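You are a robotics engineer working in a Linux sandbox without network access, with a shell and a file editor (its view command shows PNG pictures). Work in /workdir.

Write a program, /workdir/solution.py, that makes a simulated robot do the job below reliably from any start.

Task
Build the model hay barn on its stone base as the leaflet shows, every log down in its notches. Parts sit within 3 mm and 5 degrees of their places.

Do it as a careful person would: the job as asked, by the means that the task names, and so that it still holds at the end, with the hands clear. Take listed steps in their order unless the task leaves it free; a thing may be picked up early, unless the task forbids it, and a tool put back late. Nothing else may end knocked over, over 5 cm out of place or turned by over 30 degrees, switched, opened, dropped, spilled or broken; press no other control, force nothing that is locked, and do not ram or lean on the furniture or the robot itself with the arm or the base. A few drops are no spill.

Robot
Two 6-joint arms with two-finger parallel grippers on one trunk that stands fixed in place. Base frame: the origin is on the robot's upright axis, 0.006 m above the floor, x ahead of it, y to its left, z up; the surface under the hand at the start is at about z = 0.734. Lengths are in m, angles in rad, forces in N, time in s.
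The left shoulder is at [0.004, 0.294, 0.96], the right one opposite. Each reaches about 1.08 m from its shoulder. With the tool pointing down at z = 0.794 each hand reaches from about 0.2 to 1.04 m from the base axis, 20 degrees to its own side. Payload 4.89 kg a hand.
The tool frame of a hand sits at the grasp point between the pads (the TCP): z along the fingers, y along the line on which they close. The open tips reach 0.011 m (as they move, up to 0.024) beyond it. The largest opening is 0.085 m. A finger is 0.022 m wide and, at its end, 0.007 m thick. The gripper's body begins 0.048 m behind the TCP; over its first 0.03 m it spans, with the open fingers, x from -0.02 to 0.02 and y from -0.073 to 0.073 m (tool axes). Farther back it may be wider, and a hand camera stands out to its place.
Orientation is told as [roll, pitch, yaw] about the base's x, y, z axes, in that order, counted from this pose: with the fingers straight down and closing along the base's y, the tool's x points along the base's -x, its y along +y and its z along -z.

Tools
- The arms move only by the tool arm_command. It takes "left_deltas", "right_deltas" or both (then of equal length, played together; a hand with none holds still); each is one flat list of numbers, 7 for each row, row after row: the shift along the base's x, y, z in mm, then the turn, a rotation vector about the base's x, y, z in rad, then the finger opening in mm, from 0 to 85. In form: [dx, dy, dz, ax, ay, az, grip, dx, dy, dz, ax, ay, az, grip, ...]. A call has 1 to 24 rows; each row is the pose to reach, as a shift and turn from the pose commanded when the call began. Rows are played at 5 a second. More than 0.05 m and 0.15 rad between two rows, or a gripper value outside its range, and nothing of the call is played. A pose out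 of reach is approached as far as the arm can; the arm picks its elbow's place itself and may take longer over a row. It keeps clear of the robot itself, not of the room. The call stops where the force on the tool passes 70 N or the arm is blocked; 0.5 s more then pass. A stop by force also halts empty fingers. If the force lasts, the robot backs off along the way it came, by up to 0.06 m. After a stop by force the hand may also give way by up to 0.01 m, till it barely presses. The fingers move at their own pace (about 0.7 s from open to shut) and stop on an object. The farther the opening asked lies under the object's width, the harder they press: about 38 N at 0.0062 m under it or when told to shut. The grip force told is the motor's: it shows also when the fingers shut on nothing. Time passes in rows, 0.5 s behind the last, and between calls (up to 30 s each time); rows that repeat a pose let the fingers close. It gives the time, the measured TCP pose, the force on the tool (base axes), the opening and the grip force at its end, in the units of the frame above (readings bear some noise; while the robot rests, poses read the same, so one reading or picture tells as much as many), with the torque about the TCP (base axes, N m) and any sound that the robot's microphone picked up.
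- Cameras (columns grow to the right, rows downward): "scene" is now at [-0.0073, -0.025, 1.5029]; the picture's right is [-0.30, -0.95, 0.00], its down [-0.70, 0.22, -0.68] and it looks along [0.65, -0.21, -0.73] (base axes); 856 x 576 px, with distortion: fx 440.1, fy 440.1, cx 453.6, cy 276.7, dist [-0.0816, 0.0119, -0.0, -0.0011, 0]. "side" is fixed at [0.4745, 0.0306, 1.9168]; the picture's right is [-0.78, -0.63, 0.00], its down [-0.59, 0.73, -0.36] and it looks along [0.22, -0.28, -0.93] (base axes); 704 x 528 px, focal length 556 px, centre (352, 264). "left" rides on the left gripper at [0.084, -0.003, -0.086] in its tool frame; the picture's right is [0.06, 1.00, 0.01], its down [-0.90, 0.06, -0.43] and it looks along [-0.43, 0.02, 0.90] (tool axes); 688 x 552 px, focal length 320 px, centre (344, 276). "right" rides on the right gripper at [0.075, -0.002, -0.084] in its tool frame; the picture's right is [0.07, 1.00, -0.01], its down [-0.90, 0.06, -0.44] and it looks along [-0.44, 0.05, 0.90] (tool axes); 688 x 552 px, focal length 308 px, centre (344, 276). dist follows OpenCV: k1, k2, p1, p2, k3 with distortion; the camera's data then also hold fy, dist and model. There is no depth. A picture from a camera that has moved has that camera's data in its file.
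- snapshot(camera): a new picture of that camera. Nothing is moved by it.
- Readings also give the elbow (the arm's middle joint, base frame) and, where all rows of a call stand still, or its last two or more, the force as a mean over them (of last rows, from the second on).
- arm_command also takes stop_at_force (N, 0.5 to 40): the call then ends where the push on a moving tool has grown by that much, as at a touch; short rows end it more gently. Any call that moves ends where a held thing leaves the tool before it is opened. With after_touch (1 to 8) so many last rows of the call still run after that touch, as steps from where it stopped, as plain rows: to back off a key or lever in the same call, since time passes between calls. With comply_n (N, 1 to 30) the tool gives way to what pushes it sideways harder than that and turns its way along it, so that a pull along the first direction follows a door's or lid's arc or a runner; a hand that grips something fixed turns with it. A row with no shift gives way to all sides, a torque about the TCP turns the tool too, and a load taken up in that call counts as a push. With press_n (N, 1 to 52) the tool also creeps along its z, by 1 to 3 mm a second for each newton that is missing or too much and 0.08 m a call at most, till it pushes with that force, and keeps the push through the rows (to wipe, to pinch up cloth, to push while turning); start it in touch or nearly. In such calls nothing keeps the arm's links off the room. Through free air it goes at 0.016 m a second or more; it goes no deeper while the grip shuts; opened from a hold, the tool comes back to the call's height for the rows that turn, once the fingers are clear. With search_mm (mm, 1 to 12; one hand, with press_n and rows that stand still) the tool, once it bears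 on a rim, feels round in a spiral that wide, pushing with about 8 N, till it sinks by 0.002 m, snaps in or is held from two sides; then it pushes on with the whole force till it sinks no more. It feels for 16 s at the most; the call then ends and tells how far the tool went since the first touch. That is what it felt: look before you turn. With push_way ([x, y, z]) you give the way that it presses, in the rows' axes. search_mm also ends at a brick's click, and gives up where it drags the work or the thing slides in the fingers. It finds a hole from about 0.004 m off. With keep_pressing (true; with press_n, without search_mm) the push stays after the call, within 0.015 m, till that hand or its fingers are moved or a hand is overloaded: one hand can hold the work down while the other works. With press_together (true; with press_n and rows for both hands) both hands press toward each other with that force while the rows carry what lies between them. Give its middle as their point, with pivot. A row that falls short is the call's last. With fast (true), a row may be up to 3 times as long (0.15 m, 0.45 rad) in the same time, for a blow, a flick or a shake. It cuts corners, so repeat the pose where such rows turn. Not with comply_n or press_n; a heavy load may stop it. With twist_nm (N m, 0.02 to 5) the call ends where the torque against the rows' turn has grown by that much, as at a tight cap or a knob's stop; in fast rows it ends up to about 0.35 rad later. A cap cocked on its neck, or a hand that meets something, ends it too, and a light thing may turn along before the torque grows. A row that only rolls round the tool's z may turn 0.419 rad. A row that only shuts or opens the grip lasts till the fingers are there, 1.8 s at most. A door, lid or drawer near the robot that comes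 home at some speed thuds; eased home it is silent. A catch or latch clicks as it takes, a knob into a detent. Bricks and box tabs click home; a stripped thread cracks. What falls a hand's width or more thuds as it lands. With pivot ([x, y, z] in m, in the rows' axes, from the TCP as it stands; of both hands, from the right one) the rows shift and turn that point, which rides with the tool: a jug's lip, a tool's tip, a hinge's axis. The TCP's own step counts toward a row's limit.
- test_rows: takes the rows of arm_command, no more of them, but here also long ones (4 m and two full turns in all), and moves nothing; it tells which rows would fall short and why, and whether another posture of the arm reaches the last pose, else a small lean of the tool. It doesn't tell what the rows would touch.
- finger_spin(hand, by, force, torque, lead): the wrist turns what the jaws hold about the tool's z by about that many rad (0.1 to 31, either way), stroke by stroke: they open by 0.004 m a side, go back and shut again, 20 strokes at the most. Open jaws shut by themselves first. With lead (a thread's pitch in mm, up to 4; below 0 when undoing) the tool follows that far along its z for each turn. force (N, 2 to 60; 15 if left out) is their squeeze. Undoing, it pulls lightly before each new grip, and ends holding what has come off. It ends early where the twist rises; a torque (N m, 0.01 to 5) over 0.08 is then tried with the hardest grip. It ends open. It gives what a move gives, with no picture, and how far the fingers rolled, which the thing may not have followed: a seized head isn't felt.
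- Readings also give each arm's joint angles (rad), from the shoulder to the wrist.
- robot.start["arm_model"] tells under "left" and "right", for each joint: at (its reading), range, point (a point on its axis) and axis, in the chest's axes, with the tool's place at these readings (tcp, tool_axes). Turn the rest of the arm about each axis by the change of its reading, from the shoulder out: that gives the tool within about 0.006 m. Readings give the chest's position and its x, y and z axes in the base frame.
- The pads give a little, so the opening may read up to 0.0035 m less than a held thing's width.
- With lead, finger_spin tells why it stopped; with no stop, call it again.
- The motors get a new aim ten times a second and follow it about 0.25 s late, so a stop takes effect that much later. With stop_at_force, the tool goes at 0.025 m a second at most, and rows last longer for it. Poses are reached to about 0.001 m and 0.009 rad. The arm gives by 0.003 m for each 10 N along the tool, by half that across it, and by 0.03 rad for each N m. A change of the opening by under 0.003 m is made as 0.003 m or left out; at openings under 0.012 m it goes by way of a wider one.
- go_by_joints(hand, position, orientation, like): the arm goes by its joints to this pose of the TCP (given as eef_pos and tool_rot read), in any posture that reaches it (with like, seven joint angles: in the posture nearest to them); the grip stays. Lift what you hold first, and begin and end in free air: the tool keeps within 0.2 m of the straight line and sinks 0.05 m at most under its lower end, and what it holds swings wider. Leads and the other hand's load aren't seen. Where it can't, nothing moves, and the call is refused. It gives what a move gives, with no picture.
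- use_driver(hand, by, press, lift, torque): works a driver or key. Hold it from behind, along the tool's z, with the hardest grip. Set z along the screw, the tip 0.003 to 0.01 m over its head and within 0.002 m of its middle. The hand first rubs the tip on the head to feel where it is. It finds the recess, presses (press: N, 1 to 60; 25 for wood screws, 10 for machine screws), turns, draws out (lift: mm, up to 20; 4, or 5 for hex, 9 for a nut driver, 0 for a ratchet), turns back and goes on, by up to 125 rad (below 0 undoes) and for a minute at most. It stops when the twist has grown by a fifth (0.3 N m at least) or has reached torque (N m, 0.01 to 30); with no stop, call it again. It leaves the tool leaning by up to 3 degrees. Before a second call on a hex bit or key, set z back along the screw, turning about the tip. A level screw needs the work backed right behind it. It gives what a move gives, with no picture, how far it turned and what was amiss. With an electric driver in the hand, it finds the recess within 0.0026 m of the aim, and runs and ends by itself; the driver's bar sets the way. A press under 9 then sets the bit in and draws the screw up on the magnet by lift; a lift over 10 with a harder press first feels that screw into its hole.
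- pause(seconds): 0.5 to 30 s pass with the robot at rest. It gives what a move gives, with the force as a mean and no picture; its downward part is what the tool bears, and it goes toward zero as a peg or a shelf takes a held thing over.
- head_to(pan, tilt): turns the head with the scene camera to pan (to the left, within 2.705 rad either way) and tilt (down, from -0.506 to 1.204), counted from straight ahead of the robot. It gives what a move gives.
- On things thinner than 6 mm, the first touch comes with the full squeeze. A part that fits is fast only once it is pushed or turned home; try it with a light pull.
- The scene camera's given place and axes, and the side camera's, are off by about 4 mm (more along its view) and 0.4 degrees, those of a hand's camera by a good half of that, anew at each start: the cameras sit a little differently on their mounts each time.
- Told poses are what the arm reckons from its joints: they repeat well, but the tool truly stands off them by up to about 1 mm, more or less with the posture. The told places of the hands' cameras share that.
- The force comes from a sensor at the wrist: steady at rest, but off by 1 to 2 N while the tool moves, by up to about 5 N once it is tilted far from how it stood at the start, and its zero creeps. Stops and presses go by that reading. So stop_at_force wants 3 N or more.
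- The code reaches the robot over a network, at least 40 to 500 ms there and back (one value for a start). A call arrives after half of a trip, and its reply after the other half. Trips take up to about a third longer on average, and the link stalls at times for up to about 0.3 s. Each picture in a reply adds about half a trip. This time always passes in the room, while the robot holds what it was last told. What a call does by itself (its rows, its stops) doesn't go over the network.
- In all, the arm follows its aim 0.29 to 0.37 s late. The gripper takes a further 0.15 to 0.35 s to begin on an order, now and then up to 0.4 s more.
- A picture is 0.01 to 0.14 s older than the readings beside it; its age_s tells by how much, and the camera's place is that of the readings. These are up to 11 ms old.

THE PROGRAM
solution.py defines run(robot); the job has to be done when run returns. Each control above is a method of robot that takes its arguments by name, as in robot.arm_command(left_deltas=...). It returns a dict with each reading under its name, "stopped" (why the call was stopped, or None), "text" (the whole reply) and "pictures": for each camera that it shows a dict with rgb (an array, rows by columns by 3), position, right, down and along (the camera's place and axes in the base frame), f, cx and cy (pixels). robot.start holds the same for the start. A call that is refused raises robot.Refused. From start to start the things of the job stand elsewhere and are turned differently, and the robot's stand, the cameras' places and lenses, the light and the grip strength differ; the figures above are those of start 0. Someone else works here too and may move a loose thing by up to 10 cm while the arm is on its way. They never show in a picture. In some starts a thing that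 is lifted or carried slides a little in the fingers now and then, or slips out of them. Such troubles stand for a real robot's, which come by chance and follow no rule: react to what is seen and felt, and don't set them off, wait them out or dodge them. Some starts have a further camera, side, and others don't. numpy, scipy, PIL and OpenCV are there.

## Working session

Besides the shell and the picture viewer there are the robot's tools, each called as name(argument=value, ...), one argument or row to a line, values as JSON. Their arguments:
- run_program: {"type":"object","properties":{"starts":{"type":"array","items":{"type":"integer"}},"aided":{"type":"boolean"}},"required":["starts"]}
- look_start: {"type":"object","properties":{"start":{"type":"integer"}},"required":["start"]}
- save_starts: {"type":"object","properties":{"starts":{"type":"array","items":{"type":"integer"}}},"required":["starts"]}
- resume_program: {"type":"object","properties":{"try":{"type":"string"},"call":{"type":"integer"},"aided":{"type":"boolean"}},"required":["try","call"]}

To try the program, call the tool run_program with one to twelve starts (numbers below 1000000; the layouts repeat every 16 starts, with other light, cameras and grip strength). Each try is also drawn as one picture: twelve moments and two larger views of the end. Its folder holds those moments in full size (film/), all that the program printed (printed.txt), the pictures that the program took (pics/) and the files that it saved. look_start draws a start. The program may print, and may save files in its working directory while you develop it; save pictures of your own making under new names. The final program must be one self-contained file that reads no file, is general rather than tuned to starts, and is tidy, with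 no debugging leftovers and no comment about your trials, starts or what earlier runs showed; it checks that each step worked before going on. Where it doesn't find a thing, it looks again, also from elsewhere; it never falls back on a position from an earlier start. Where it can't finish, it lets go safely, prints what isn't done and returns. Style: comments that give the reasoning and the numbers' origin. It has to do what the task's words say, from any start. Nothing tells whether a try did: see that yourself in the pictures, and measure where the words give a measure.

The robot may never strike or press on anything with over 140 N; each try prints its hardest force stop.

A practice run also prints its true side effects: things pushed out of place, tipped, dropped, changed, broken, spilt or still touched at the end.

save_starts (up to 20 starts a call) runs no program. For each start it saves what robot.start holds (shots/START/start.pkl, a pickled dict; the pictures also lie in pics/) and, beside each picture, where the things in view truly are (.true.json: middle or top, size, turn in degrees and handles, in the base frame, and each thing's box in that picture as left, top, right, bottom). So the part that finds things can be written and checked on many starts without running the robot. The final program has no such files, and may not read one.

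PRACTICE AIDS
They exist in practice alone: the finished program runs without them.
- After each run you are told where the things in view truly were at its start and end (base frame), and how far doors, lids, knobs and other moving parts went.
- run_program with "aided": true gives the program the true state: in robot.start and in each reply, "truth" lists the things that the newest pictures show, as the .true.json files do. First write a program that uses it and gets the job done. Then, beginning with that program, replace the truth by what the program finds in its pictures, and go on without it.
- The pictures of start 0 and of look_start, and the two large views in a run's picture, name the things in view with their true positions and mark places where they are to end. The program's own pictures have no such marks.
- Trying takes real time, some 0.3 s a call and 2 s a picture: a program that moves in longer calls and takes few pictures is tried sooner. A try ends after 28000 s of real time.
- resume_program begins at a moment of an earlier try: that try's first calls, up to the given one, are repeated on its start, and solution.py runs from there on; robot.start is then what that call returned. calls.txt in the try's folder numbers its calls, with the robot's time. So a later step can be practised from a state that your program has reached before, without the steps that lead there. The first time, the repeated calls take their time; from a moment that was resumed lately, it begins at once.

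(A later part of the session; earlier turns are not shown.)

```bash
cd /workdir && wc -l src/*.py && cat src/10_geometry.py src/20_vision.py
```

```text
  307 src/10_geometry.py
  256 src/20_vision.py
  149 src/30_arm.py
  327 src/40_table.py
  277 src/50_plan.py
  400 src/60_job.py
 1716 total
import itertools
from collections import Counter
from functools import cached_property, lru_cache

import cv2
import numpy as np
from numpy.linalg import inv, norm
from scipy.ndimage import gaussian_filter1d
from scipy.signal import find_peaks
from scipy.spatial import ConvexHull, cKDTree
from scipy.spatial.transform import Rotation

X, Y, Z = np.eye(3)
SAME = np.eye(4)
DEG = np.pi / 180


# --------------------------------------------------------------------------
# Poses and solids.  Lengths are in mm, angles in rad, poses 4 x 4 matrices.
# --------------------------------------------------------------------------

def pose(place=(0, 0, 0), turn=(0, 0, 0)):
    """The pose with this origin and this rotation vector."""
    T = np.eye(4)
    T[:3, :3] = cv2.Rodrigues(np.asarray(turn, float))[0]
    T[:3, 3] = place
    return T


def turned(axis, angle):
    return pose(turn=axis * angle)


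def raised(T, height):
    return pose(Z * height) @ T


def apply(T, points):
    return points @ T[:3, :3].T + T[:3, 3]


def turn_between(A, B):
    """Rotation vector (base axes) that turns pose A into pose B."""
    return Rotation.from_matrix(B[:3, :3] @ A[:3, :3].T).as_rotvec()


def unit(v):
    return v / (norm(v, axis=-1, keepdims=True) + 1e-12)


def along(place, direction):
    """The pose at this place with x along this direction and y level."""
    T, across = pose(place), unit(np.cross(Z, direction))
    T[:3, :3] = np.column_stack([direction, across, np.cross(direction, across)])
    return T


def level(T):
    return along(T[:3, 3], unit(T[:3, 0] * (1, 1, 0)))


class Convex:
    """The convex hull of some corners, with its faces' planes and its plain edges.
    Its warmth is its colour on the scale that View uses."""

    def __init__(self, corners, warmth=1.0):
        self.corners, self.warmth = np.array(corners, float), warmth
        hull = ConvexHull(self.corners)
        self.faces = np.unique(hull.equations.round(5) + 0.0, axis=0)
        normals = hull.equations[:, :3]
        self.edges = [np.delete(hull.simplices[i], k)
                      for (i, k), j in np.ndenumerate(hull.neighbors)
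                      if i < j and normals[i] @ normals[j] < np.cos(20 * DEG)]


def prism(axis, ends, polygon, warmth=1.0):
    """A convex polygon drawn out along the x, y or z axis (0, 1, 2)."""
    return Convex(np.vstack([np.insert(np.array(polygon, float), axis, end, axis=1)
                             for end in ends]), warmth)


def block(xs, ys, zs, warmth=1.0):
    return Convex(list(itertools.product(xs, ys, zs)), warmth)


class Shape:
    """A union of convex solids, with sample points along the edges that the union really has."""

    def __init__(self, name, solids, spacing=3.0):
        self.name, self.solids = name, solids
        most = max(len(s.faces) for s in solids)
        self.faces = np.array([np.resize(s.faces, (most, 4)) for s in solids])
        self.corners = np.vstack([s.corners for s in solids])
        self.low, self.high = self.corners.min(0), self.corners.max(0)
        self.middle = (self.low + self.high) / 2
        self.radius = norm(self.high - self.middle)
        self.half_length = self.high[0]
        points, tangents = [], []
        for solid in solids:
            for a, b in solid.corners[np.array(solid.edges)]:
                # Long edges get fewer samples per mm: the short ones alone fix a log lengthwise.
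                length = norm(b - a)
                n = int(min(length, 20 + length / 3) / spacing)
                points.append(a + np.outer((np.arange(n) + 0.5) / n, b - a))
                tangents.append(np.tile(unit(b - a), (n, 1)))
        points, tangents = np.vstack(points), np.vstack(tangents)
        # A small ring round a seam lies half in the solid; round a true edge it doesn't.
        u = unit(np.cross(tangents, [0.31, 0.57, 0.76]))
        angles = np.arange(48) * np.pi / 24
        ring = (u[:, None] * np.cos(angles)[:, None]
                + np.cross(tangents, u)[:, None] * np.sin(angles)[:, None])
        inside = self.distance((points[:, None] + 0.1 * ring).reshape(-1, 3)).reshape(-1, 48) < 1e-4
        share = inside.mean(1)
        keep = (abs(share - 0.5) > 0.07) & (share < 0.95)
        for _, twin in cKDTree(points).query_pairs(0.3):
            keep[twin] = False
        self.points, self.tangents = points[keep], tangents[keep]
        self.inward = unit((ring * inside[..., None]).sum(1))[keep]
        self.half_wedge = np.pi * share[keep]

    def distance(self, points):
        """How far points lie outside (a little too low near corners); negative inside."""
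        heights = points @ self.faces[..., :3].reshape(-1, 3).T + self.faces[..., 3].ravel()
        return heights.reshape(len(points), *self.faces.shape[:2]).max(2).min(1)

    def hides(self, eye, points):
        """Which points the solid hides from the eye (all in the shape's own frame)."""
        hidden = np.zeros(len(points), bool)
        rays = points - eye + 1e-9
        a, b = (self.low - eye) / rays, (self.high - eye) / rays
        near = np.flatnonzero(np.minimum(a, b).max(1) < np.minimum(np.maximum(a, b).min(1), 1))
        if len(near):
            # Shrunk by 0.1 mm, so that a face doesn't hide its own edges.
            height = self.faces[..., :3] @ eye + self.faces[..., 3] + 0.1
            slope = (rays[near] @ self.faces[..., :3].reshape(-1, 3).T).reshape(-1, *height.shape)
            t = -height / (slope + 1e-12)
            enter = np.where(slope < 0, t, 0).max(2)
            leave = np.where(slope >= 0, t, 1).min(2)
            hidden[near] = (enter < leave).any(1)
        return hidden


class Wires:
    """Bare straight edges, which can be fitted to a picture like a Shape."""

    def __init__(self, segments):
        a, b = np.array(segments, float).transpose(1, 0, 2)
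        self.points = np.vstack([a + t * (b - a) for t in np.arange(0.05, 1, 0.1)])
        self.tangents = np.tile(unit(b - a), (10, 1))
        self.inward, self.half_wedge = 0 * self.points, np.zeros(len(self.points))

    def hides(self, eye, points):
        return np.zeros(len(points), bool)


# --------------------------------------------------------------------------
# The kit.  Sizes are measured on the parts.  Each part has x along its length
# and z = 0 at its underside, and looks the same after half a turn about z.
# --------------------------------------------------------------------------

LOG, CHAMFER = 22.0, 4.0          # a log's width and height, and what is cut off its long edges
NOTCH_WIDTH, NOTCH_DEPTH = 22.9, 5.35
BEVEL_WIDTH, BEVEL_DEPTH = 1.0, 1.7   # at the rim of a log's or a sill's notch
END_WALL, SIDE_WALL = 66.0, 44.0  # the walls' middle lines, from the barn's middle
PLATE_TOP, SILL_TOP = 15.0, 32.2
GABLE_TOP, HOOK_HEIGHT = 44.2, 9.0
ROOF_SLOPE = 22 * DEG
EAVE = np.array([85.0, 14.3])     # on a gable: the corner between its slope and its hook
BOARD_TOP, POLE_TOP, POLE_WIDTH, PANEL_WIDTH = 6.0, 20.0, 12.0, 76.0
SLATE, GREY, PALE_WOOD = 0.2, 0.42, 0.76   # warmth, where the table has 0 and a log 1


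def notched_bar(half_length, notch):
    """The stretches of a bar along x: (full ones, notched ones)."""
    inner, outer = notch - NOTCH_WIDTH / 2, notch + NOTCH_WIDTH / 2
    return ([(-half_length, -outer), (-inner, inner), (outer, half_length)],
            [(-outer, -inner), (inner, outer)])


def log_shape(name, length, notch):
    def octagon(x, sunk, cut):
        w, h = LOG / 2, LOG / 2 - sunk
        return [(x, i * y, LOG / 2 + j * z) for i in (-1, 1) for j in (-1, 1)
                for y, z in ((w, h - cut), (w - cut, h))]

    full, necks = notched_bar(length / 2, notch)
    bodies = [Convex(octagon(a, BEVEL_DEPTH, CHAMFER) + octagon(a + BEVEL_WIDTH, 0, CHAMFER)
                     + octagon(b - BEVEL_WIDTH, 0, CHAMFER) + octagon(b, BEVEL_DEPTH, CHAMFER))
              for a, b in full]
    return Shape(name, bodies + [Convex(octagon(a, NOTCH_DEPTH, 1) + octagon(b, NOTCH_DEPTH, 1))
                                 for a, b in necks])


def gable_height(x):
    return min(EAVE[1] + (EAVE[0] - abs(x)) * np.tan(ROOF_SLOPE), GABLE_TOP)


def gable_shape():
    n, h = NOTCH_WIDTH / 2, LOG / 2
    up = np.array([np.sin(ROOF_SLOPE), np.cos(ROOF_SLOPE)])
    stretches = [(n, SIDE_WALL - n, 0), (SIDE_WALL - n, SIDE_WALL + n, NOTCH_DEPTH),
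                 (SIDE_WALL + n, EAVE[0], 0)]
    half = [[(a, foot), (b, foot), (b, gable_height(b)), (a, gable_height(a))] for a, b, foot in stretches]
    half.append([(EAVE[0], 0), (95, 0), (95, gable_height(95) + HOOK_HEIGHT / up[1]),
                 EAVE + HOOK_HEIGHT * up, EAVE])
    return Shape("gable", [block((-n, n), (-h, h), (0, GABLE_TOP - NOTCH_DEPTH), PALE_WOOD)]
                 + [prism(1, (-h, h), np.array(p) * (side, 1), PALE_WOOD)
                    for p in half for side in (-1, 1)])


def panel_shape():
    w, p = PANEL_WIDTH / 2, POLE_WIDTH / 2
    return Shape("roof panel", [block((-107.5, 107.5), (-w, w), (0, BOARD_TOP), GREY),
                                block((-100, 100), (-p, p), (BOARD_TOP, POLE_TOP))])


def base_shape():
    full, notches = notched_bar(95, END_WALL)
    solids = [block((-124.45, 124.45), (-89.45, 89.45), (0, PLATE_TOP), SLATE)]
    for y in (-SIDE_WALL, SIDE_WALL):
        ys, rim = (y - 10.7, y + 10.7), SILL_TOP - BEVEL_DEPTH
        solids += [prism(1, ys, [(a, PLATE_TOP), (a, rim), (a + BEVEL_WIDTH, SILL_TOP),
                                 (b - BEVEL_WIDTH, SILL_TOP), (b, rim), (b, PLATE_TOP)], GREY)
                   for a, b in full]
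        solids += [block(xs, ys, (PLATE_TOP, SILL_TOP - NOTCH_DEPTH), GREY) for xs in notches]
    return Shape("stone base", solids)


SHORT = log_shape("short log", 140, SIDE_WALL)
LONG = log_shape("long log", 190, END_WALL)
GABLE, PANEL, BASE = gable_shape(), panel_shape(), base_shape()
LOGS = SHORT, LONG
HALF_TURN = turned(Z, np.pi)


def rolled(shape, angle):
    """A turn of a part about its own long axis."""
    return pose(shape.middle) @ turned(X, angle) @ pose(-shape.middle)


def alike(shape, T=SAME):
    """The poses in which a part looks as it does at T.  A log is notched above and below."""
    poses = [T, T @ HALF_TURN]
    return poses + [P @ rolled(shape, np.pi) for P in poses if shape in LOGS]


def leaflet():
    """The leaflet's steps in their order: (shape, its seats in the barn's frame).
    Each course sinks into the one below by the depth of both their notches."""
    def pair(T):
        return [T, HALF_TURN @ T]

    steps, top = [], SILL_TOP
    for shape in [SHORT, LONG] * 3 + [GABLE]:
        z = top - 2 * NOTCH_DEPTH
        steps.append((shape, pair(pose((0, SIDE_WALL, z)) if shape is LONG
                                  else pose((END_WALL, 0, z), Z * np.pi / 2))))
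        top = z + shape.high[2]
    steps.append((LONG, [pose(Z * (top - 2 * NOTCH_DEPTH))]))
    # A panel belongs against the gables' hooks.  It has 3.8 mm of room
    # between them and the ridge log, and is laid so as to land on neither.
    eave = pose((0, EAVE[0], z + EAVE[1]), -X * ROOF_SLOPE)
    return steps + [(PANEL, pair(eave @ pose(-Y * (PANEL_WIDTH / 2 + 1.3))))]


STEPS = leaflet()
KIT = Counter(shape for shape, seats in STEPS for _ in seats)


def tip_reach(opening):
    """How far the fingertips stand out beyond the TCP (felt on a table top)."""
    return float(np.interp(opening, [12, 22, 30, 40, 60, 85], [24.5, 24.2, 23.7, 22.5, 19, 11]))


@lru_cache(maxsize=None)
def hand_shape(opening):
    """The gripper with its camera and wrist in the tool frame, from its outline in pictures."""
    gap, tip = opening / 2, tip_reach(opening)
    elbow = 62 + opening / 8
    solids = [block((-16, 16), (-42, 42), (-100, -66)), block((-16, 16), (-24, 24), (-66, -48)),
              block((-38, 38), (-38, 38), (-200, -98)), block((-56, -28), (-18, 18), (-120, -80)),
              block((55, 102), (-18, 18), (-125, -82)), block((-52, 52), (-52, 52), (-300, -190))]
    for s in (-1, 1):
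        def across(points):
            return np.array(points) * (s, 1)
        solids += [
            block((-11, 11), (s * gap, s * (gap + 7.5)), (tip - 7, tip)),
            block((-11, 11), (s * gap, s * (gap + 13.5)), (tip - 39, tip - 7)),
            prism(0, (-14, 14), across([(gap, tip - 39), (gap + 14, tip - 39), (gap + 30, tip - 46),
                                      (gap + 32, tip - 60), (gap, tip - 60)])),
            prism(0, (-20, 20), across([(gap, tip - 60), (gap + 14, tip - 60), (20, -84), (6, -84)])),
            prism(0, (-12, 12), across([(gap + 18, tip - 50), (gap + 30, tip - 46),
                                      (elbow, tip - 97), (elbow - 12, tip - 103)]))]
    return Shape("hand", solids, spacing=4.0)


def pad_edges(opening):
    """What a hand's camera sees of its two pads: the light strip on the near side
    (three edges), and the far edge and the tip of the gripping face."""
    gap, tip = opening / 2, tip_reach(opening)
    root = tip - 37.5
    one = np.array([[(11, gap + 1.3, root), (11, gap + 1.3, tip - 4)],
                    [(11, gap + 6.5, root), (11, gap + 6.5, tip - 8)],
                    [(11, gap + 1.8, root), (11, gap + 6.0, root)],
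                    [(-11, gap, root), (-11, gap, tip - 4)],
                    [(-7, gap, tip), (7, gap, tip)]])
    return Wires(np.vstack([one, one * (1, -1, 1)]))


# --------------------------------------------------------------------------
# Pictures, and fitting a shape's edges to them
# --------------------------------------------------------------------------

def camera_pose(picture):
    T = pose(np.asarray(picture["position"]) * 1000)
    axes = np.column_stack([picture[k] for k in ("right", "down", "along")])
    T[:3, :3] = Rotation.from_matrix(axes).as_matrix()
    return T


def sample(image, pixels):
    """The image at sub-pixel places (an array of shape rows x columns x 2)."""
    return cv2.remap(image, pixels.astype(np.float32), None, cv2.INTER_LINEAR,
                     borderMode=cv2.BORDER_REPLICATE)


def grown(mask, pixels):
    return cv2.dilate(mask.astype(np.uint8), np.ones((2 * pixels + 1,) * 2, np.uint8)) > 0


def largest_patch(mask):
    count, labels, stats, _ = cv2.connectedComponentsWithStats(mask.astype(np.uint8))
    return labels == 1 + stats[1:, cv2.CC_STAT_AREA].argmax() if count > 1 else mask


class View:
    """A picture with its camera's pose; `clear` marks what the hand itself doesn't cover."""

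    def __init__(self, picture, camera, colours=((1, 1, 1), 0.33), tool=None, opening=85):
        self.picture, self.camera, self.tool, self.eye = picture, camera, tool, camera[:3, 3]
        table_colour, log_warmth = colours
        self.rgb = (picture["rgb"] * np.mean(table_colour) / table_colour).astype(np.float32)
        soft = cv2.GaussianBlur(self.rgb, (0, 0), 0.8)
        self.light = soft.mean(2)
        # Red minus blue over brightness hardly changes in shade.  It is scaled
        # to 0 on the blue table and 1 on a log, whatever the light and the camera.
        self.warmth = (soft[..., 0] - soft[..., 2]) / (3 * self.light + 20) / float(log_warmth)
        self.clear = np.ones(self.light.shape, bool)
        if tool is not None:
            self.clear = ~grown(self.paint([(hand_shape(round(opening)), tool)]) > 0, 3)

    @cached_property
    def gradients(self):
        soft = cv2.GaussianBlur(self.rgb, (0, 0), 1.2)
        scale = 0.4 * soft.mean(2, keepdims=True) + 12
        return [cv2.Sobel(soft, cv2.CV_32F, *order) / scale for order in ((1, 0), (0, 1))]

    def colours(self, cells):
        """The table's colour and the logs' warmth in this camera, from a grid of
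        points on the table top: most show the bare table, the warmest show logs."""
        pixels = self.project(cells)
        rgb = sample(cv2.blur(self.picture["rgb"], (3, 3)), pixels)[self.shows(pixels)].astype(float)
        coolness = rgb[:, 2] / (rgb[:, 0] + 5)
        table = np.median(rgb[coolness >= np.percentile(coolness, 35)], axis=0)
        rgb *= table.mean() / table
        warmth = (rgb[:, 0] - rgb[:, 2]) / (rgb.sum(1) + 20)
        wood = warmth[warmth > 0.2]
        return table, np.percentile(wood, 70) if len(wood) > 200 else 0.33

    def project(self, points):
        """Pixels of base-frame points; those behind the camera land far outside."""
        p = self.picture
        q = (points - self.eye) @ self.camera[:3, :3]
        x, y = np.moveaxis(q[..., :2] / np.maximum(q[..., 2:], 1.0), -1, 0)
        if p.get("dist") is not None:
            k1, k2, p1, p2, k3 = p["dist"]
            r2 = np.minimum(x * x + y * y, 3.0)
            k = 1 + r2 * (k1 + r2 * (k2 + r2 * k3))
            x, y = (x * k + 2 * p1 * x * y + p2 * (r2 + 2 * x * x),
                    y * k + 2 * p2 * x * y + p1 * (r2 + 2 * y * y))
        return np.stack([p["cx"] - 0.5 + p["f"] * x, p["cy"] - 0.5 + p.get("fy", p["f"]) * y], -1)

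    def shows(self, pixels, border=4):
        rows, columns = self.clear.shape
        u, v = np.moveaxis(np.rint(pixels).astype(int), -1, 0)
        inside = (u >= border) & (u < columns - border) & (v >= border) & (v < rows - border)
        return inside & self.clear[v.clip(0, rows - 1), u.clip(0, columns - 1)]

    def paint(self, things):
        """The warmth that these (shape, pose) pairs would give each pixel."""
        image = np.zeros_like(self.light)
        for shape, T in things:
            for solid in shape.solids:
                corners = apply(T, solid.corners)
                if ((corners - self.eye) @ self.camera[:3, 2] > 5).all():
                    hull = cv2.convexHull(np.rint(self.project(corners) * 8).astype(np.int32))
                    cv2.fillConvexPoly(image, hull, solid.warmth, shift=3)
        return image

    def edges(self, shape, T, others=()):
        """The shape's edge samples in sight: their indices, pixels, image normals
        (pointing out of the solid) and whether the solid ends there as seen from here."""
        world = apply(T, shape.points)
        index = np.flatnonzero(self.shows(self.project(world)))
        for solid, place in [(shape, T), *others]:
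            back = inv(place)
            index = index[~solid.hides(apply(back, self.eye), apply(back, world[index]))]
        world = world[index]
        tangent, inward = shape.tangents[index] @ T[:3, :3].T, shape.inward[index] @ T[:3, :3].T
        pixels = self.project(world)
        normals = unit((self.project(world + tangent) - pixels)[:, ::-1] * (1, -1))
        normals *= np.where(((self.project(world + inward) - pixels) * normals).sum(1) > 0, -1, 1)[:, None]
        sideways = abs((unit(np.cross(world - self.eye, tangent)) * inward).sum(1))
        wedge = shape.half_wedge[index]
        rim = (wedge < np.pi / 2) & (sideways > np.sin(wedge - 0.04))
        # Edges under 3 px apart melt into one in the picture; the rim is then the one that shows.
        keep = np.ones(len(index), bool)
        if len(index) > 1:
            i, j = cKDTree(pixels).query_pairs(12, output_type="ndarray").T
            melt = ((abs(((pixels[i] - pixels[j]) * normals[i]).sum(1)) < 3)
                    & (abs((normals[i] * normals[j]).sum(1)) > 0.95)
                    & (norm(np.cross(world[i] - world[j], tangent[i]), axis=1) > 0.5))
            keep[np.concatenate([i[melt], j[melt]])] = False
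        keep |= rim
        return index[keep], pixels[keep], normals[keep], rim[keep]

    def match(self, shape, T, reach, others=(), by_colour=False):
        """Search `reach` pixels to each side of the shape's edges for the picture's edges.
        by_colour looks only for the warm-to-cool step at the rim, which shadows can't fake."""
        index, pixels, normals, rim = self.edges(shape, T, others)
        if by_colour:
            index, pixels, normals = index[rim], pixels[rim], normals[rim]
        if not len(index):
            return Match(self, np.zeros((0, 3)), np.zeros((0, 2)), np.zeros(0), np.zeros(0))
        steps = np.arange(-reach - 1, reach + 1.1, 0.5)
        line = pixels[:, None] + normals[:, None] * steps[:, None]
        along = (normals[:, ::-1] * (1, -1))[:, None]
        image = self.warmth if by_colour else self.rgb
        profile = np.mean([sample(image, line + k * along) for k in (-2, -1, 0, 1, 2)], 0)
        change = profile[:, :-2] - profile[:, 2:]
        # Scaled so that 1 is a plain edge, about ten times the cameras' grain.
        if by_colour:
            strength = np.maximum(change, 0) / 0.03
        else:
            strength = norm(change, axis=2) / (0.12 * profile.mean((1, 2))[:, None] + 4)
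        left, mid, right = strength[:, :-2], strength[:, 1:-1], strength[:, 2:]
        steps = steps[2:-2]
        peaks = np.where((mid >= left) & (mid > right), mid, 0)
        best = np.arange(len(index)), (peaks * np.exp(-(steps / reach) ** 2)).argmax(1)
        bend = np.maximum(2 * mid[best] - left[best] - right[best], 1e-6)
        offset = steps[best[1]] + (0.25 * (right[best] - left[best]) / bend).clip(-0.25, 0.25)
        weight = ((peaks[best] - 0.15) / 0.85).clip(0, 1)
        return Match(self, shape.points[index], normals, (pixels * normals).sum(1) + offset, weight)


class Match:
    """Edge samples of a shape, and the lines in one picture on which they were found."""

    def __init__(self, view, points, normals, levels, weight):
        self.view, self.points, self.normals = view, points, normals
        self.levels, self.weight = levels, weight

    def misses(self, T):
        return (self.view.project(apply(T, self.points)) * self.normals).sum(1) - self.levels


def solve(misses, weight, spread, cutoff, start=None):
    """Robust least squares for parameters that are known beforehand to within `spread`.
    Misses of over `cutoff` pixels count as the wrong edge."""
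    spread = np.asarray(spread, float)
    x = np.zeros(len(spread)) if start is None else start / spread
    for _ in range(3):
        r = misses(x * spread)
        J = np.column_stack([(misses((x + 1e-3 * e) * spread) - r) * 1e3 for e in np.eye(len(x))])
        # Neighbouring samples err alike, so each counts as if it were good to only 1 px.
        w = weight * np.maximum(1 - (r / cutoff) ** 2, 0) ** 2
        x = x - np.linalg.solve(J.T @ (J * w[:, None]) + np.eye(len(x)), J.T @ (w * r) + x)
    return x * spread


def nudged(T, x):
    return T @ pose(x[:3], x[3:6])


def fit(views, pieces, T, spread, others=(), colour_reach=(), reach=(3, 2)):
    """Fit the pose T of a rigid group of (shape, pose in the group) to the views.
    `spread` tells how well T is known: along and about its own x, y and z.
    Returns the pose and the share of the edges in sight that the pictures bear out."""
    x, support = np.zeros(6), 0.0
    for r, by_colour in [(r, True) for r in colour_reach] + [(r, False) for r in reach]:
        placed = [(shape, nudged(T, x) @ inner) for shape, inner in pieces]
        found = [(view.match(*placed[i], r, [*others, *placed[:i], *placed[i + 1:]], by_colour), inner)
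                 for view in views for i, (_, inner) in enumerate(pieces)]
        weight = np.concatenate([m.weight for m, _ in found])
        if len(weight) < 15:
            return T, 0.0

        def misses(x):
            moved = nudged(T, x)
            return np.concatenate([m.misses(moved @ inner) for m, inner in found])

        x = solve(misses, weight, spread, 1.2 * r if by_colour else 0.8 * r, x)
        support = float(np.mean((abs(misses(x)) < 0.9) * np.minimum(4 * weight, 1)))
    return nudged(T, x), support


def best_of(view, pieces, T, moves, others=()):
    """Of the poses T @ move, the one whose edges lie best on the picture's.  This coarse
    search keeps `fit` from settling on a neighbouring, parallel edge."""
    du, dv = view.gradients
    poses = T @ moves
    placed = [(shape, T @ inner) for shape, inner in pieces]
    score = np.zeros(len(poses))
    for i, (shape, inner) in enumerate(pieces):
        index, _, normals, _ = view.edges(*placed[i], [*others, *placed[:i], *placed[i + 1:]])
        points = apply(inner, shape.points[index])
        for first in range(0, len(poses) if len(index) else 0, 2000):
            batch = poses[first:first + 2000]
            pixels = view.project(points @ batch[:, :3, :3].transpose(0, 2, 1) + batch[:, None, :3, 3])
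            across = sample(du, pixels) * normals[:, :1] + sample(dv, pixels) * normals[:, 1:]
            score[first:first + 2000] += (np.tanh(norm(across, axis=2)) * view.shows(pixels)).sum(1)
    return poses[score.argmax()]


@lru_cache(maxsize=None)
def grid(*ranges):
    """Small moves along and about x, y and z, each range given as (farthest, step)."""
    axes = [np.arange(-far, far + step / 2, step) for far, step in ranges]
    x = np.array(list(itertools.product(*axes, *[[0.0]] * (6 - len(axes)))))
    moves = np.tile(SAME, (len(x), 1, 1))
    moves[:, :3, 3], moves[:, :3, :3] = x[:, :3], Rotation.from_rotvec(x[:, 3:]).as_matrix()
    return moves


FIXED = (0, 1)   # a range of grid that doesn't move


def wood_surface(views, floor):
    """Depth from pictures taken side by side.  Along each ray from the first camera to a
    grid on the table, the wood lies at the height where all pictures show the same grain.
    Returns these points on a grid twice as fine, and which of them are in sight and wooden."""
    def finer(array):
        return cv2.resize(array.astype(np.float32), None, fx=2, fy=2)

    def grain(view):
        # Without the broad changes of light, since the arm's shadow moves between the pictures.
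        light = np.log(view.light + 10)
        return np.dstack([light - cv2.GaussianBlur(light, (0, 0), 4), 0.15 * view.warmth, view.clear])

    first = views[0]
    rise = (first.eye - floor) / (first.eye - floor)[..., 2:]
    pixels = finer(first.project(floor))
    reference, grains = sample(grain(first), pixels), [grain(view) for view in views[1:]]
    heights, costs = np.arange(0, 200, 2.0), []
    for height in heights:
        misfits = [abs(sample(image, finer(view.project(floor + height * rise))) - reference).sum(2)
                   for view, image in zip(views[1:], grains)]
        misfits = [cv2.GaussianBlur(np.minimum(misfit, 0.1), (0, 0), 2.2) for misfit in misfits]
        # The worst picture is left out: in it the place may be hidden.
        costs.append(np.sum(misfits, 0) - np.max(misfits, 0))
    wooden = sample(first.warmth, pixels) > (SLATE + GREY) / 2
    points = finer(floor) + finer(rise) * (wooden * heights[np.argmin(costs, 0)])[..., None]
    return points, first.shows(pixels), wooden
```

```bash
cd /workdir && cat src/30_arm.py src/40_table.py
```

```text
# --------------------------------------------------------------------------
# One arm: its reach, its moves and its camera
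# --------------------------------------------------------------------------

# Link lengths as robot.start["arm_model"] tells them.
WRIST_OFFSET, WRIST_LINK, HAND_LENGTH = 134.0, 100.0, 242.0
MAX_STRETCH = 806.0   # shoulder to forearm's end; 817 would be the singular, straight elbow
MAX_ROLL = 2.85       # the last joint ends at 3.05


class Arm:
    def __init__(self, robot, side):
        self.robot, self.side = robot, side
        self.sign = 1 if side == "left" else -1
        start = robot.start
        self.shoulder = 1000 * np.add(start["chest position"], start["arm_model"][side]["point"][0])
        self.read(start)
        self.aim, self.opening = self.tool, min(self.width, 85.0)
        self.mount = self.told_mount = inv(self.tool) @ camera_pose(self.snapshot())
        self.colours = None
        # Here the hand is out of the other's way and leaves the head a view of the table.
        self.rest = self.tool_pose((400, 380 if side == "left" else -560, 1080))
        self.load = None   # (shape, its pose in the tool frame)

    def read(self, reply):
        self.tool = pose(np.asarray(reply[self.side + "_eef_pos"]) * 1000)
        turn = Rotation.from_euler("xyz", reply[self.side + "_tool_rot"])
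        self.tool[:3, :3] = turn.as_matrix() @ np.diag([-1.0, 1.0, -1.0])
        self.width = 1000 * reply[self.side + "_grip_width"]
        self.force = np.asarray(reply.get(self.side + "_mean force", reply[self.side + "_contact_force"]))

    def wrist(self, place, pointing):
        """For a TCP place and tool axis: the forearm's end, the corner of the
        wrist, and the direction from that corner to the tool's axis."""
        centre = place - HAND_LENGTH * pointing
        dx, dy, _ = centre - self.shoulder
        heading = np.arctan2(dy, dx) + self.sign * np.arcsin(min(WRIST_OFFSET / np.hypot(dx, dy), 1))
        left = np.array([-np.sin(heading), np.cos(heading), 0])
        outward = unit(np.cross(pointing, left))
        corner = centre - WRIST_LINK * outward
        return corner + self.sign * WRIST_OFFSET * left, corner, outward

    def strain(self, T):
        """How far a tool pose stretches the arm, and the last joint's angle
        there, which is 0 with the camera on the shoulder's side."""
        forearm, _, outward = self.wrist(T[:3, 3], T[:3, 2])
        return norm(forearm - self.shoulder), np.arctan2(outward @ T[:3, 1], -outward @ T[:3, 0])

    def reaches(self, T, spare=0.0):
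        stretch, roll = self.strain(T)
        return stretch < MAX_STRETCH - spare and abs(roll) < MAX_ROLL

    def tool_pose(self, place, pointing=-Z, roll=0.0):
        T = pose(place)
        x = -self.wrist(T[:3, 3], pointing)[2]
        T[:3, :3] = np.column_stack([x, np.cross(pointing, x), pointing])
        return T @ turned(Z, roll)

    def drawn_in(self, T):
        """T, or a pose nearer to the shoulder if T is out of reach."""
        inward = unit((self.shoulder - T[:3, 3]) * (1, 1, 0))
        while self.strain(T)[0] > MAX_STRETCH:
            T = self.tool_pose(T[:3, 3] + 5 * inward, T[:3, 2], self.strain(T)[1])
        return T

    def viewpoint(self, point, height, back):
        """A tool pose `height` over a point and `back` toward the shoulder, which has
        the point in the part of the picture that the fingers leave free."""
        T = self.tool_pose(point + Z * height + back * unit((self.shoulder - point) * (1, 1, 0)))
        for _ in range(8):
            T = self.drawn_in(T)
            # That part lies round a ray that leans from the tool's z a little toward the fingers.
            ray = unit(point - (T @ self.mount)[:3, 3])
            T = self.tool_pose(T[:3, 3], unit(T[:3, 2] + 0.5 * (ray - unit(T[:3, 2] - 0.27 * T[:3, 0]))))
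        return self.drawn_in(T)

    def line(self, A, B, step=40.0):
        """Tool poses from A to B.  The last joint's angle is blended as such,
        so that the hand turns the way round which that joint can go."""
        roll_a, roll_b = self.strain(A)[1], self.strain(B)[1]
        n = max(1, int(np.ceil(norm(B[:3, 3] - A[:3, 3]) / step)))
        while True:
            poses = []
            for t in np.arange(1, n + 1) / n:
                mix = (1 - t) * A + t * B
                poses.append(self.tool_pose(mix[:3, 3], unit(mix[:3, 2]), (1 - t) * roll_a + t * roll_b))
            turn = max(norm(turn_between(a, b)) for a, b in zip([A] + poses, poses))
            if turn < 0.14:   # a row may turn by 0.15
                return poses
            n = int(n * turn / 0.14) + 1

    def play(self, poses, opening=None, **options):
        """Go through the poses, one to a row.  Returns whether the arm got to the end."""
        self.opening = self.opening if opening is None else opening
        for first in range(0, len(poses), 24):
            chunk = poses[first:first + 24]
            rows = [[*(T[:3, 3] - self.aim[:3, 3]), *turn_between(self.aim, T), self.opening] for T in chunk]
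            reply = self.robot.arm_command(**{self.side + "_deltas": np.ravel(rows).tolist()}, **options)
            self.reply = reply
            self.read(reply)
            self.aim = chunk[-1]
            if reply["stopped"]:
                self.aim = min(chunk, key=lambda T: norm(T - self.tool))
                self.settle()
                return False
        return True

    def settle(self):
        """Rows count from the pose last commanded, which the robot changes by itself at a stop
        or in a press.  With no load on the arm, that pose lies this near to the measured one."""
        shift = (self.aim - self.tool)[:3, 3].clip(-0.6, 0.6)
        self.aim = pose(turn=turn_between(self.tool, self.aim).clip(-0.005, 0.005)) @ self.tool
        self.aim[:3, 3] = self.tool[:3, 3] + shift

    def follow(self, poses, opening=None, **options):
        """Like play, for a move that ends in free air; the repeated row lets the arm, which lags, come to rest."""
        arrived = self.play([*poses, poses[-1]], opening, **options)
        LOG_("      gap", desc(inv(self.aim) @ self.tool)) if arrived else 0
        self.settle()
        return arrived and norm(self.tool - poses[-1]) < 12

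    def move(self, T, step=40.0, opening=None, **options):
        return self.follow(self.line(self.aim, T, step), opening, **options)

    def grip(self, opening):
        self.play([self.aim] * 3, opening)

    def snapshot(self):
        return self.robot.snapshot(camera=self.side)["pictures"][self.side]

    def look(self, table):
        picture = self.snapshot()
        self.tool = camera_pose(picture) @ inv(self.told_mount)
        where = dict(picture=picture, camera=self.tool @ self.mount, tool=self.tool, opening=self.width)
        self.colours = self.colours or View(**where).colours(table.cells)
        return View(colours=self.colours, **where)

    def calibrate(self):
        """The camera sits some mm off its told place.  The open fingers are a target
        whose place is known exactly: where they seem to be gives that error."""
        picture = self.snapshot()
        view, pads = View(picture, self.told_mount), [(pad_edges(self.width), SAME)]
        seen = best_of(view, pads, SAME, grid((8, 1), (8, 1), (8, 1)))
        seen, support = fit([view], pads, seen, (3, 3, 3, 0.003, 0.003, 0.003), reach=(3, 2, 2))
        if support > 0.8:
            self.mount = inv(seen) @ self.told_mount
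        return support > 0.8


# --------------------------------------------------------------------------
# What lies where on the table
# --------------------------------------------------------------------------

TOLD_HEIGHT = 734.0   # good for a first look only: the true height is measured on the base
CELL = 2.5            # the spacing of the grids that are laid over the table top


def plane_grid(T, low, high):
    """Points in the x-y plane of pose T, as an array of shape rows x columns x 3."""
    x, y = np.meshgrid(*(np.arange(a, b, CELL) for a, b in zip(low, high)), indexing="ij")
    return apply(T, np.stack([x, y, 0 * x], -1))


def profile(points, angle, half_range):
    """How many points lie at each distance along a level direction, and these distances."""
    counts, bounds = np.histogram(points[:, :2] @ (np.cos(angle), np.sin(angle)),
                                  int(2 * half_range / CELL), (-half_range, half_range))
    return gaussian_filter1d(counts.astype(float), 1.0), bounds[:-1] + CELL / 2


def strongest_bar(points):
    """A level pose along the narrow strip that holds the most of these points."""
    middle = points.mean(0)
    strips = []
    for angle in np.arange(0.5, 180, 2) * DEG:
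        counts, offsets = profile(points - middle, angle + np.pi / 2, 300)
        contrast = gaussian_filter1d(counts, 2) - 0.6 * gaussian_filter1d(counts, 7)
        strips.append((contrast.max(), angle, offsets[contrast.argmax()]))
    _, angle, offset = max(strips)
    T = pose(middle, Z * angle) @ pose(Y * offset)
    local = apply(inv(T), points)
    along = np.sort(local[abs(local[:, 1]) < 8, 0])
    run = max(np.split(along, np.flatnonzero(np.diff(along) > 8) + 1), key=len)
    return T @ pose(X * (run[0] + run[-1]) / 2), (run[-1] - run[0]) / 2


def off_place(shape, T, place):
    """How far a part at T lies from where it would at `place`: the worst of its
    corners, along each of the place's axes, and whichever way round fits best."""
    corners = shape.middle + 0.7 * (shape.corners - shape.middle)   # drawn in to about the notches
    return min((abs(apply(inv(place) @ P, corners) - corners).max(0) for P in alike(shape, T)), key=norm)


class Part:
    """A loose part; `grain` is the mm per pixel of the picture that placed it."""

    def __init__(self, shape, T, grain=0.0):
        self.shape, self.T, self.grain = shape, max(alike(shape, T), key=lambda P: P[2, 2]), grain

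    @property
    def middle(self):
        return apply(self.T, self.shape.middle)

    def overlaps(self, other):
        spine = apply(self.T, self.shape.middle + np.outer(np.linspace(-1, 1, 15), X * self.shape.half_length))
        slack = 3 * max(self.grain, other.grain) + 3
        return (other.shape.distance(apply(inv(other.T), spine)) < slack).mean() > 0.4


class Table:
    """The table top, the leaflet, the barn as far as it is built, and the loose parts."""

    def __init__(self, picture):
        """A first idea of it all, from a picture of the head's camera."""
        ahead = plane_grid(pose(Z * TOLD_HEIGHT), (450, -500), (950, 300))
        self.head_colours, self.head_error = View(picture, camera_pose(picture)).colours(ahead), SAME
        self.find_top(self.head_view(picture), TOLD_HEIGHT)
        self.head_colours = self.head_view(picture).colours(self.cells)
        self.barn, self.built, self.loose = self.find_base(self.head_view(picture)), [(BASE, SAME)], []

    def head_view(self, picture):
        return View(picture, self.head_error @ camera_pose(picture), self.head_colours)

    def align(self, picture):
        """Once a hand's camera has measured the base, that tells the
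        table's height and how far the head's camera is off."""
        view = self.head_view(picture)
        seen = best_of(view, self.built, self.barn, grid((30, 2), (30, 2)))
        seen, _ = fit([view], self.built, seen, (3, 3, 0.1, 0.001, 0.001, 0.01))
        self.head_error = pose(self.barn[:3, 3] - seen[:3, 3])
        self.find_top(self.head_view(picture), self.barn[2, 3])

    @property
    def cells(self):
        return plane_grid(self.top, self.low, self.high)

    @property
    def height(self):
        return self.top[2, 3]

    def on_top(self, points, inset):
        local = apply(inv(self.top), points)[..., :2]
        return ((local > self.low + inset) & (local < self.high - inset)).all(-1)

    def find_top(self, view, height):
        """The top's edges are where the count of blue cells jumps, which it
        does most sharply when counting square to them."""
        cells = plane_grid(pose(Z * height), (200, -1200), (1600, 1000))
        pixels = view.project(cells)
        blue = cells[view.shows(pixels) & (abs(sample(view.warmth, pixels)) < 0.12)]

        def jumps(angle):
            return gaussian_filter1d(profile(blue, angle, 1800)[0], 2, order=1)

        angle = max(np.arange(-30, 30, 0.5) * DEG, key=lambda a: np.ptp(jumps(a)))
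        ahead, across, distances = jumps(angle), jumps(angle + np.pi / 2), profile(blue, angle, 1800)[1]
        # The leaflet's foot makes a jump too, so the far edge is the last big one.
        far = find_peaks(-ahead, height=-0.5 * ahead.min())[0][-1]
        self.top = pose(Z * height, Z * angle)
        self.low, self.high = distances[[ahead.argmax(), across.argmax()]], distances[[far, across.argmin()]]
        self.find_leaflet(view)

    def find_leaflet(self, view):
        """The leaflet is the big white patch.  With the wall behind the table it is kept as an obstacle."""
        cells = self.cells
        pixels = view.project(cells)
        light, warmth = sample(view.light, pixels), sample(view.warmth, pixels)
        white = (light > 1.15 * np.median(light)) & (abs(warmth - GREY) < 0.2)
        patch = apply(inv(self.top), cells[largest_patch(grown(~grown(~white, 1), 3))])
        foot = patch[:, 0].min() - CELL
        near = patch[patch[:, 0] < foot + 60, 1]
        # It leans back by over 15 degrees; counting on 12 leaves some room.
        card = prism(1, (near.min(), near.max()), [(foot, 0), (foot + 64, 300), (foot + 200, 300), (foot + 200, 0)])
        wall = block((self.high[0], self.high[0] + 100), (self.low[1], self.high[1]), (0, 600))
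        self.backdrop = Shape("leaflet and wall", [card, wall], spacing=10.0)

    def find_base(self, view):
        """Roughly where the base lies: its two sills are light grey bars on a dark plate."""
        cells = self.cells + Z * (SILL_TOP - 3)
        pixels = view.project(cells)
        light = np.log(sample(view.light, pixels) + 10)
        bars = cv2.morphologyEx(light, cv2.MORPH_TOPHAT, np.ones((17, 17), np.uint8)).clip(0, 0.5)
        bars *= (abs(sample(view.warmth, pixels) - 0.37) < 0.17) & self.against_top(view, cells)
        found = []
        for angle in np.arange(0, 180, 3) * DEG:
            x, y, _ = abs(plane_grid(turned(Z, -angle), (-150, -150), (151, 151))).transpose(2, 0, 1)
            pattern = ((x < 95) & (abs(y - SIDE_WALL) < LOG / 2)) - 0.3 * ((x < 120) & (y < 85))
            score = cv2.filter2D(bars, -1, pattern, borderType=cv2.BORDER_CONSTANT)
            found.append((score.max(), angle, score.argmax()))
        _, angle, cell = max(found)
        T = self.top @ turned(Z, angle)
        T[:2, 3] = cells.reshape(-1, 3)[cell, :2]
        return T

    def against_top(self, view, points):
        """Which points are seen against the table top, not the leaflet or the wooden walls."""
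        rays = points - view.eye
        back = inv(self.top)
        hidden = self.backdrop.hides(apply(back, view.eye), apply(back, points.reshape(-1, 3)))
        return (self.on_top(view.eye + rays * (self.height - view.eye[2]) / rays[..., 2:], 12)
                & ~hidden.reshape(points.shape[:-1]))

    def standing(self):
        """The barn's pieces as (shape, pose in the base frame)."""
        return [(shape, self.barn @ inner) for shape, inner in self.built]

    def lying(self, but=None):
        return [(part.shape, part.T) for part in self.loose if part is not but]

    def next_step(self):
        """The shape that the leaflet asks for next and its free seats, or None when the barn is built."""
        for shape, seats in STEPS:
            free = [seat for seat in seats if not any(seat is taken for _, taken in self.built)]
            if free:
                return shape, free
        return None

    def missing(self):
        return KIT - Counter(shape for shape, _ in self.built + self.lying())

    def is_askew(self, part):
        """Whether a part doesn't simply stand on the table the right way up."""
        return part.T[2, 2] < np.cos(6 * DEG) or part.T[2, 3] > self.height + 4

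    def observe(self, view):
        """Bring the list of loose parts up to date with a picture.  Returns
        the places where it shows wood that is no part standing on the table."""
        fixed = self.standing()
        open_view = view.clear & ~grown(view.paint(fixed) > 0, 2)

        def grain(shape, T):
            ray = apply(T, shape.middle) - view.eye
            return (ray @ ray) / abs(ray[2]) / view.picture["f"]

        def ends_in_sight(shape, T):
            # With an end hidden, a long log could pass for a short one.
            ends = apply(T, shape.middle + np.outer([-1.12, -0.9, 0.9, 1.12], X * shape.half_length))
            hidden = any(s.hides(apply(inv(P), view.eye), apply(inv(P), ends)).any() for s, P in fixed)
            return view.shows(view.project(ends)).all() and not hidden

        def gone(part):
            slack = int(3 * max(part.grain / grain(part.shape, part.T), 1)) + 1
            seen = open_view & (view.paint([(part.shape, part.T)]) > 0)
            bare = seen & ~grown((view.warmth > 0.25) | ~open_view, slack)
            return bare.sum() > max(0.15 * seen.sum(), 30)

        self.loose = [part for part in self.loose if not gone(part)]
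        # What this picture shows better than any before is found anew.
        coarse = [p for p in self.loose if ends_in_sight(p.shape, p.T) and grain(p.shape, p.T) < p.grain]
        self.loose = [part for part in self.loose if part not in coarse]
        open_view &= ~grown(view.paint(self.lying()) > 0, 1)
        cells = self.cells + Z * 14   # about the height at which a log is widest
        pixels = view.project(cells)
        wood = view.shows(pixels) & (sample(view.warmth * open_view, pixels) > 0.56)
        wood[wood] = self.against_top(view, cells[wood])
        puzzling = []
        while (patch := largest_patch(wood)).sum() * CELL ** 2 > 700:
            seed, half_length = strongest_bar(cells[patch])
            wood &= (abs(apply(inv(seed), cells))[..., :2] > (half_length + 3, LOG / 2)).any(2)
            if half_length < SHORT.half_length / 2:
                continue
            seed[2, 3] = self.height
            shape, T, sure = identify(view, seed, open_view, fixed + self.lying())
            if sure and self.on_top(T[:3, 3], 10):
                open_view &= view.paint([(shape, T)]) == 0
                wood &= sample(1.0 * grown(~open_view, 2), pixels) < 0.5
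                part = Part(shape, T, grain(shape, T))
                if ends_in_sight(shape, T) and not any(part.overlaps(p) for p in self.loose):
                    self.loose.append(part)
                    continue
            puzzling.append(seed[:3, 3])
        self.loose += [old for old in coarse if not any(old.overlaps(p) for p in self.loose)]
        return [place for place in puzzling if clearance(place[None], fixed + self.lying())[0] > LOG]

    def sort_out(self, views, place):
        """Like observe, but for parts that lie anyhow round `place`, from pictures taken side by side."""
        floor = plane_grid(pose((*place[:2], self.height)), (-230, -230), (230, 230))
        points, in_sight, wooden = wood_surface(views, floor)
        eye = views[0].eye

        def gone(shape, T):
            # Seen through: the rays that should end on it go on by more than the depth's noise.
            def hits(ends):
                return shape.hides(apply(inv(T), eye), apply(inv(T), ends[::3, ::3][in_sight[::3, ::3]])).sum()

            rays = unit(points - eye)
            return hits(points - 9 * rays * wooden[..., None]) > 0.3 * hits(points + 300 * rays) + 10

        self.loose = [part for part in self.loose if not gone(part.shape, part.T)]
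        fallen = [i for i, piece in enumerate(self.standing()) if i and gone(*piece)]
        if fallen:
            self.loose += [Part(*piece) for i, piece in enumerate(self.standing())
                           if i > fallen[0] and i not in fallen]
            del self.built[fallen[0]:]
        stray = in_sight & wooden & self.against_top(views[0], points)
        while self.missing():
            known = self.standing() + self.lying()
            stray[stray] = clearance(points[stray], known) > 7
            patch = largest_patch(stray & grown(~grown(~stray, 2), 4))
            if patch.sum() * (CELL / 2) ** 2 < 900:
                break
            warmth = np.median(sample(views[0].warmth, views[0].project(points))[patch])
            found = [lay_into(views, shape, points[patch], known) for shape in self.missing()
                     if abs(shape.solids[0].warmth - warmth) < 0.35]
            score, shape, T = max(found, key=lambda entry: entry[0], default=(0, None, None))
            LOG_("  stray", patch.sum(), round(warmth, 2), found and (shape.name, desc(T), round(score, 2)))
            if score > 0.45:
                self.loose.append(Part(shape, T))
            else:
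                stray &= ~patch
        # What was hit may have been nudged.
        for part in self.loose:
            T, support = fit(views[1:], [(part.shape, SAME)], part.T, (3, 3, 1, 0.02, 0.01, 0.03),
                             self.standing() + self.lying(part), colour_reach=(6,))
            if support > 0.6:
                part.T = T


def clearance(points, things):
    """How far each point lies from the nearest of these (shape, pose) pairs."""
    return np.min([shape.distance(apply(inv(T), points)) for shape, T in things], axis=0)


def identify(view, seed, open_view, others):
    """Which part, standing about along `seed`, explains the picture best:
    its shape, its pose, and whether the picture really bears it out."""
    tried = []
    for shape in KIT:
        pieces = [(shape, SAME)]
        T = best_of(view, pieces, seed, grid((36, 3), (8, 2), FIXED, FIXED, FIXED, (3 * DEG, 1.5 * DEG)), others)
        T, support = fit([view], pieces, T, (8, 4, 0.7, 0.003, 0.003, 0.05), others, colour_reach=(8, 4))
        expected = view.paint([(shape, T)])
        inside = open_view & (expected > 0)
        seen, expected = view.warmth[inside], cv2.GaussianBlur(expected, (0, 0), 1.4)[inside]
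        gain = np.sum(seen - abs(seen - expected) - 1.0 * (seen < 0.15))
        # Wood where a panel has its grey board is some other part.
        gain -= np.sum(seen > expected + 0.35)
        sure = support > 0.5 and gain > 0.6 * expected.sum()
        tried.append((gain * (0.5 + support), shape, T, sure))
    return max(tried, key=lambda found: found[0])[1:]


def lay_into(views, shape, points, others):
    """Lay a part, any way up, into points on its surface.  Returns a score
    from 0 to 1 for how well it fits them and the pictures, its shape and its pose."""
    points = points[::len(points) // 300 + 1]
    bar = strongest_bar(points)[0]
    own = abs(apply(inv(bar), points)[:, 1]) < LOG
    girth = norm((shape.high - shape.middle)[1:]) + 4
    for _ in range(5):
        middle = points[own].mean(0)
        axis = np.linalg.svd(points[own] - middle, full_matrices=False)[2][0]
        off_axis = norm(np.cross(points - middle, axis), axis=1)
        own = off_axis <= max(girth, np.percentile(off_axis, 30))
    ends = np.percentile((points[own] - middle) @ axis, (1, 99))
    # The points lie on the side that faces the camera, so the part's middle is behind them.
    frame = along(middle + axis * ends.mean() + 9 * unit(middle - views[0].eye), axis)
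    pieces, tried = [(shape, pose(-shape.middle))], []
    unseen = 6 + 2 * round(abs(shape.half_length - np.ptp(ends) / 2) / 2)

    def gaps(T):
        return shape.distance(apply(inv(T), points) + shape.middle)

    for roll in range(0, 180 if shape in LOGS else 360, 30):
        # Things come to rest on a face far more often than on an edge.
        on_face = roll % 90 == 0
        free, T = 0.01 if on_face else 0.2, frame @ turned(X, roll * DEG)
        for cutoff in (12, 6):
            T = nudged(T, solve(lambda x: gaps(nudged(T, x)), 0.05 * own, (4, 8, 8, free, 0.1, 0.1), cutoff))
        T = best_of(views[0], pieces, T, grid((unseen, 2), (4, 2), (4, 2)), others)
        T, support = fit(views[1:], pieces, T, (4, 4, 4, free, 0.05, 0.05), others, (6,), (4, 3, 2))
        score = support * min(np.mean(abs(gaps(T)) < 5) + 0.25, 1) * (1 if on_face else 0.88)
        tried.append((score, shape, T @ pieces[0][1]))
    return max(tried, key=lambda found: found[0])
```

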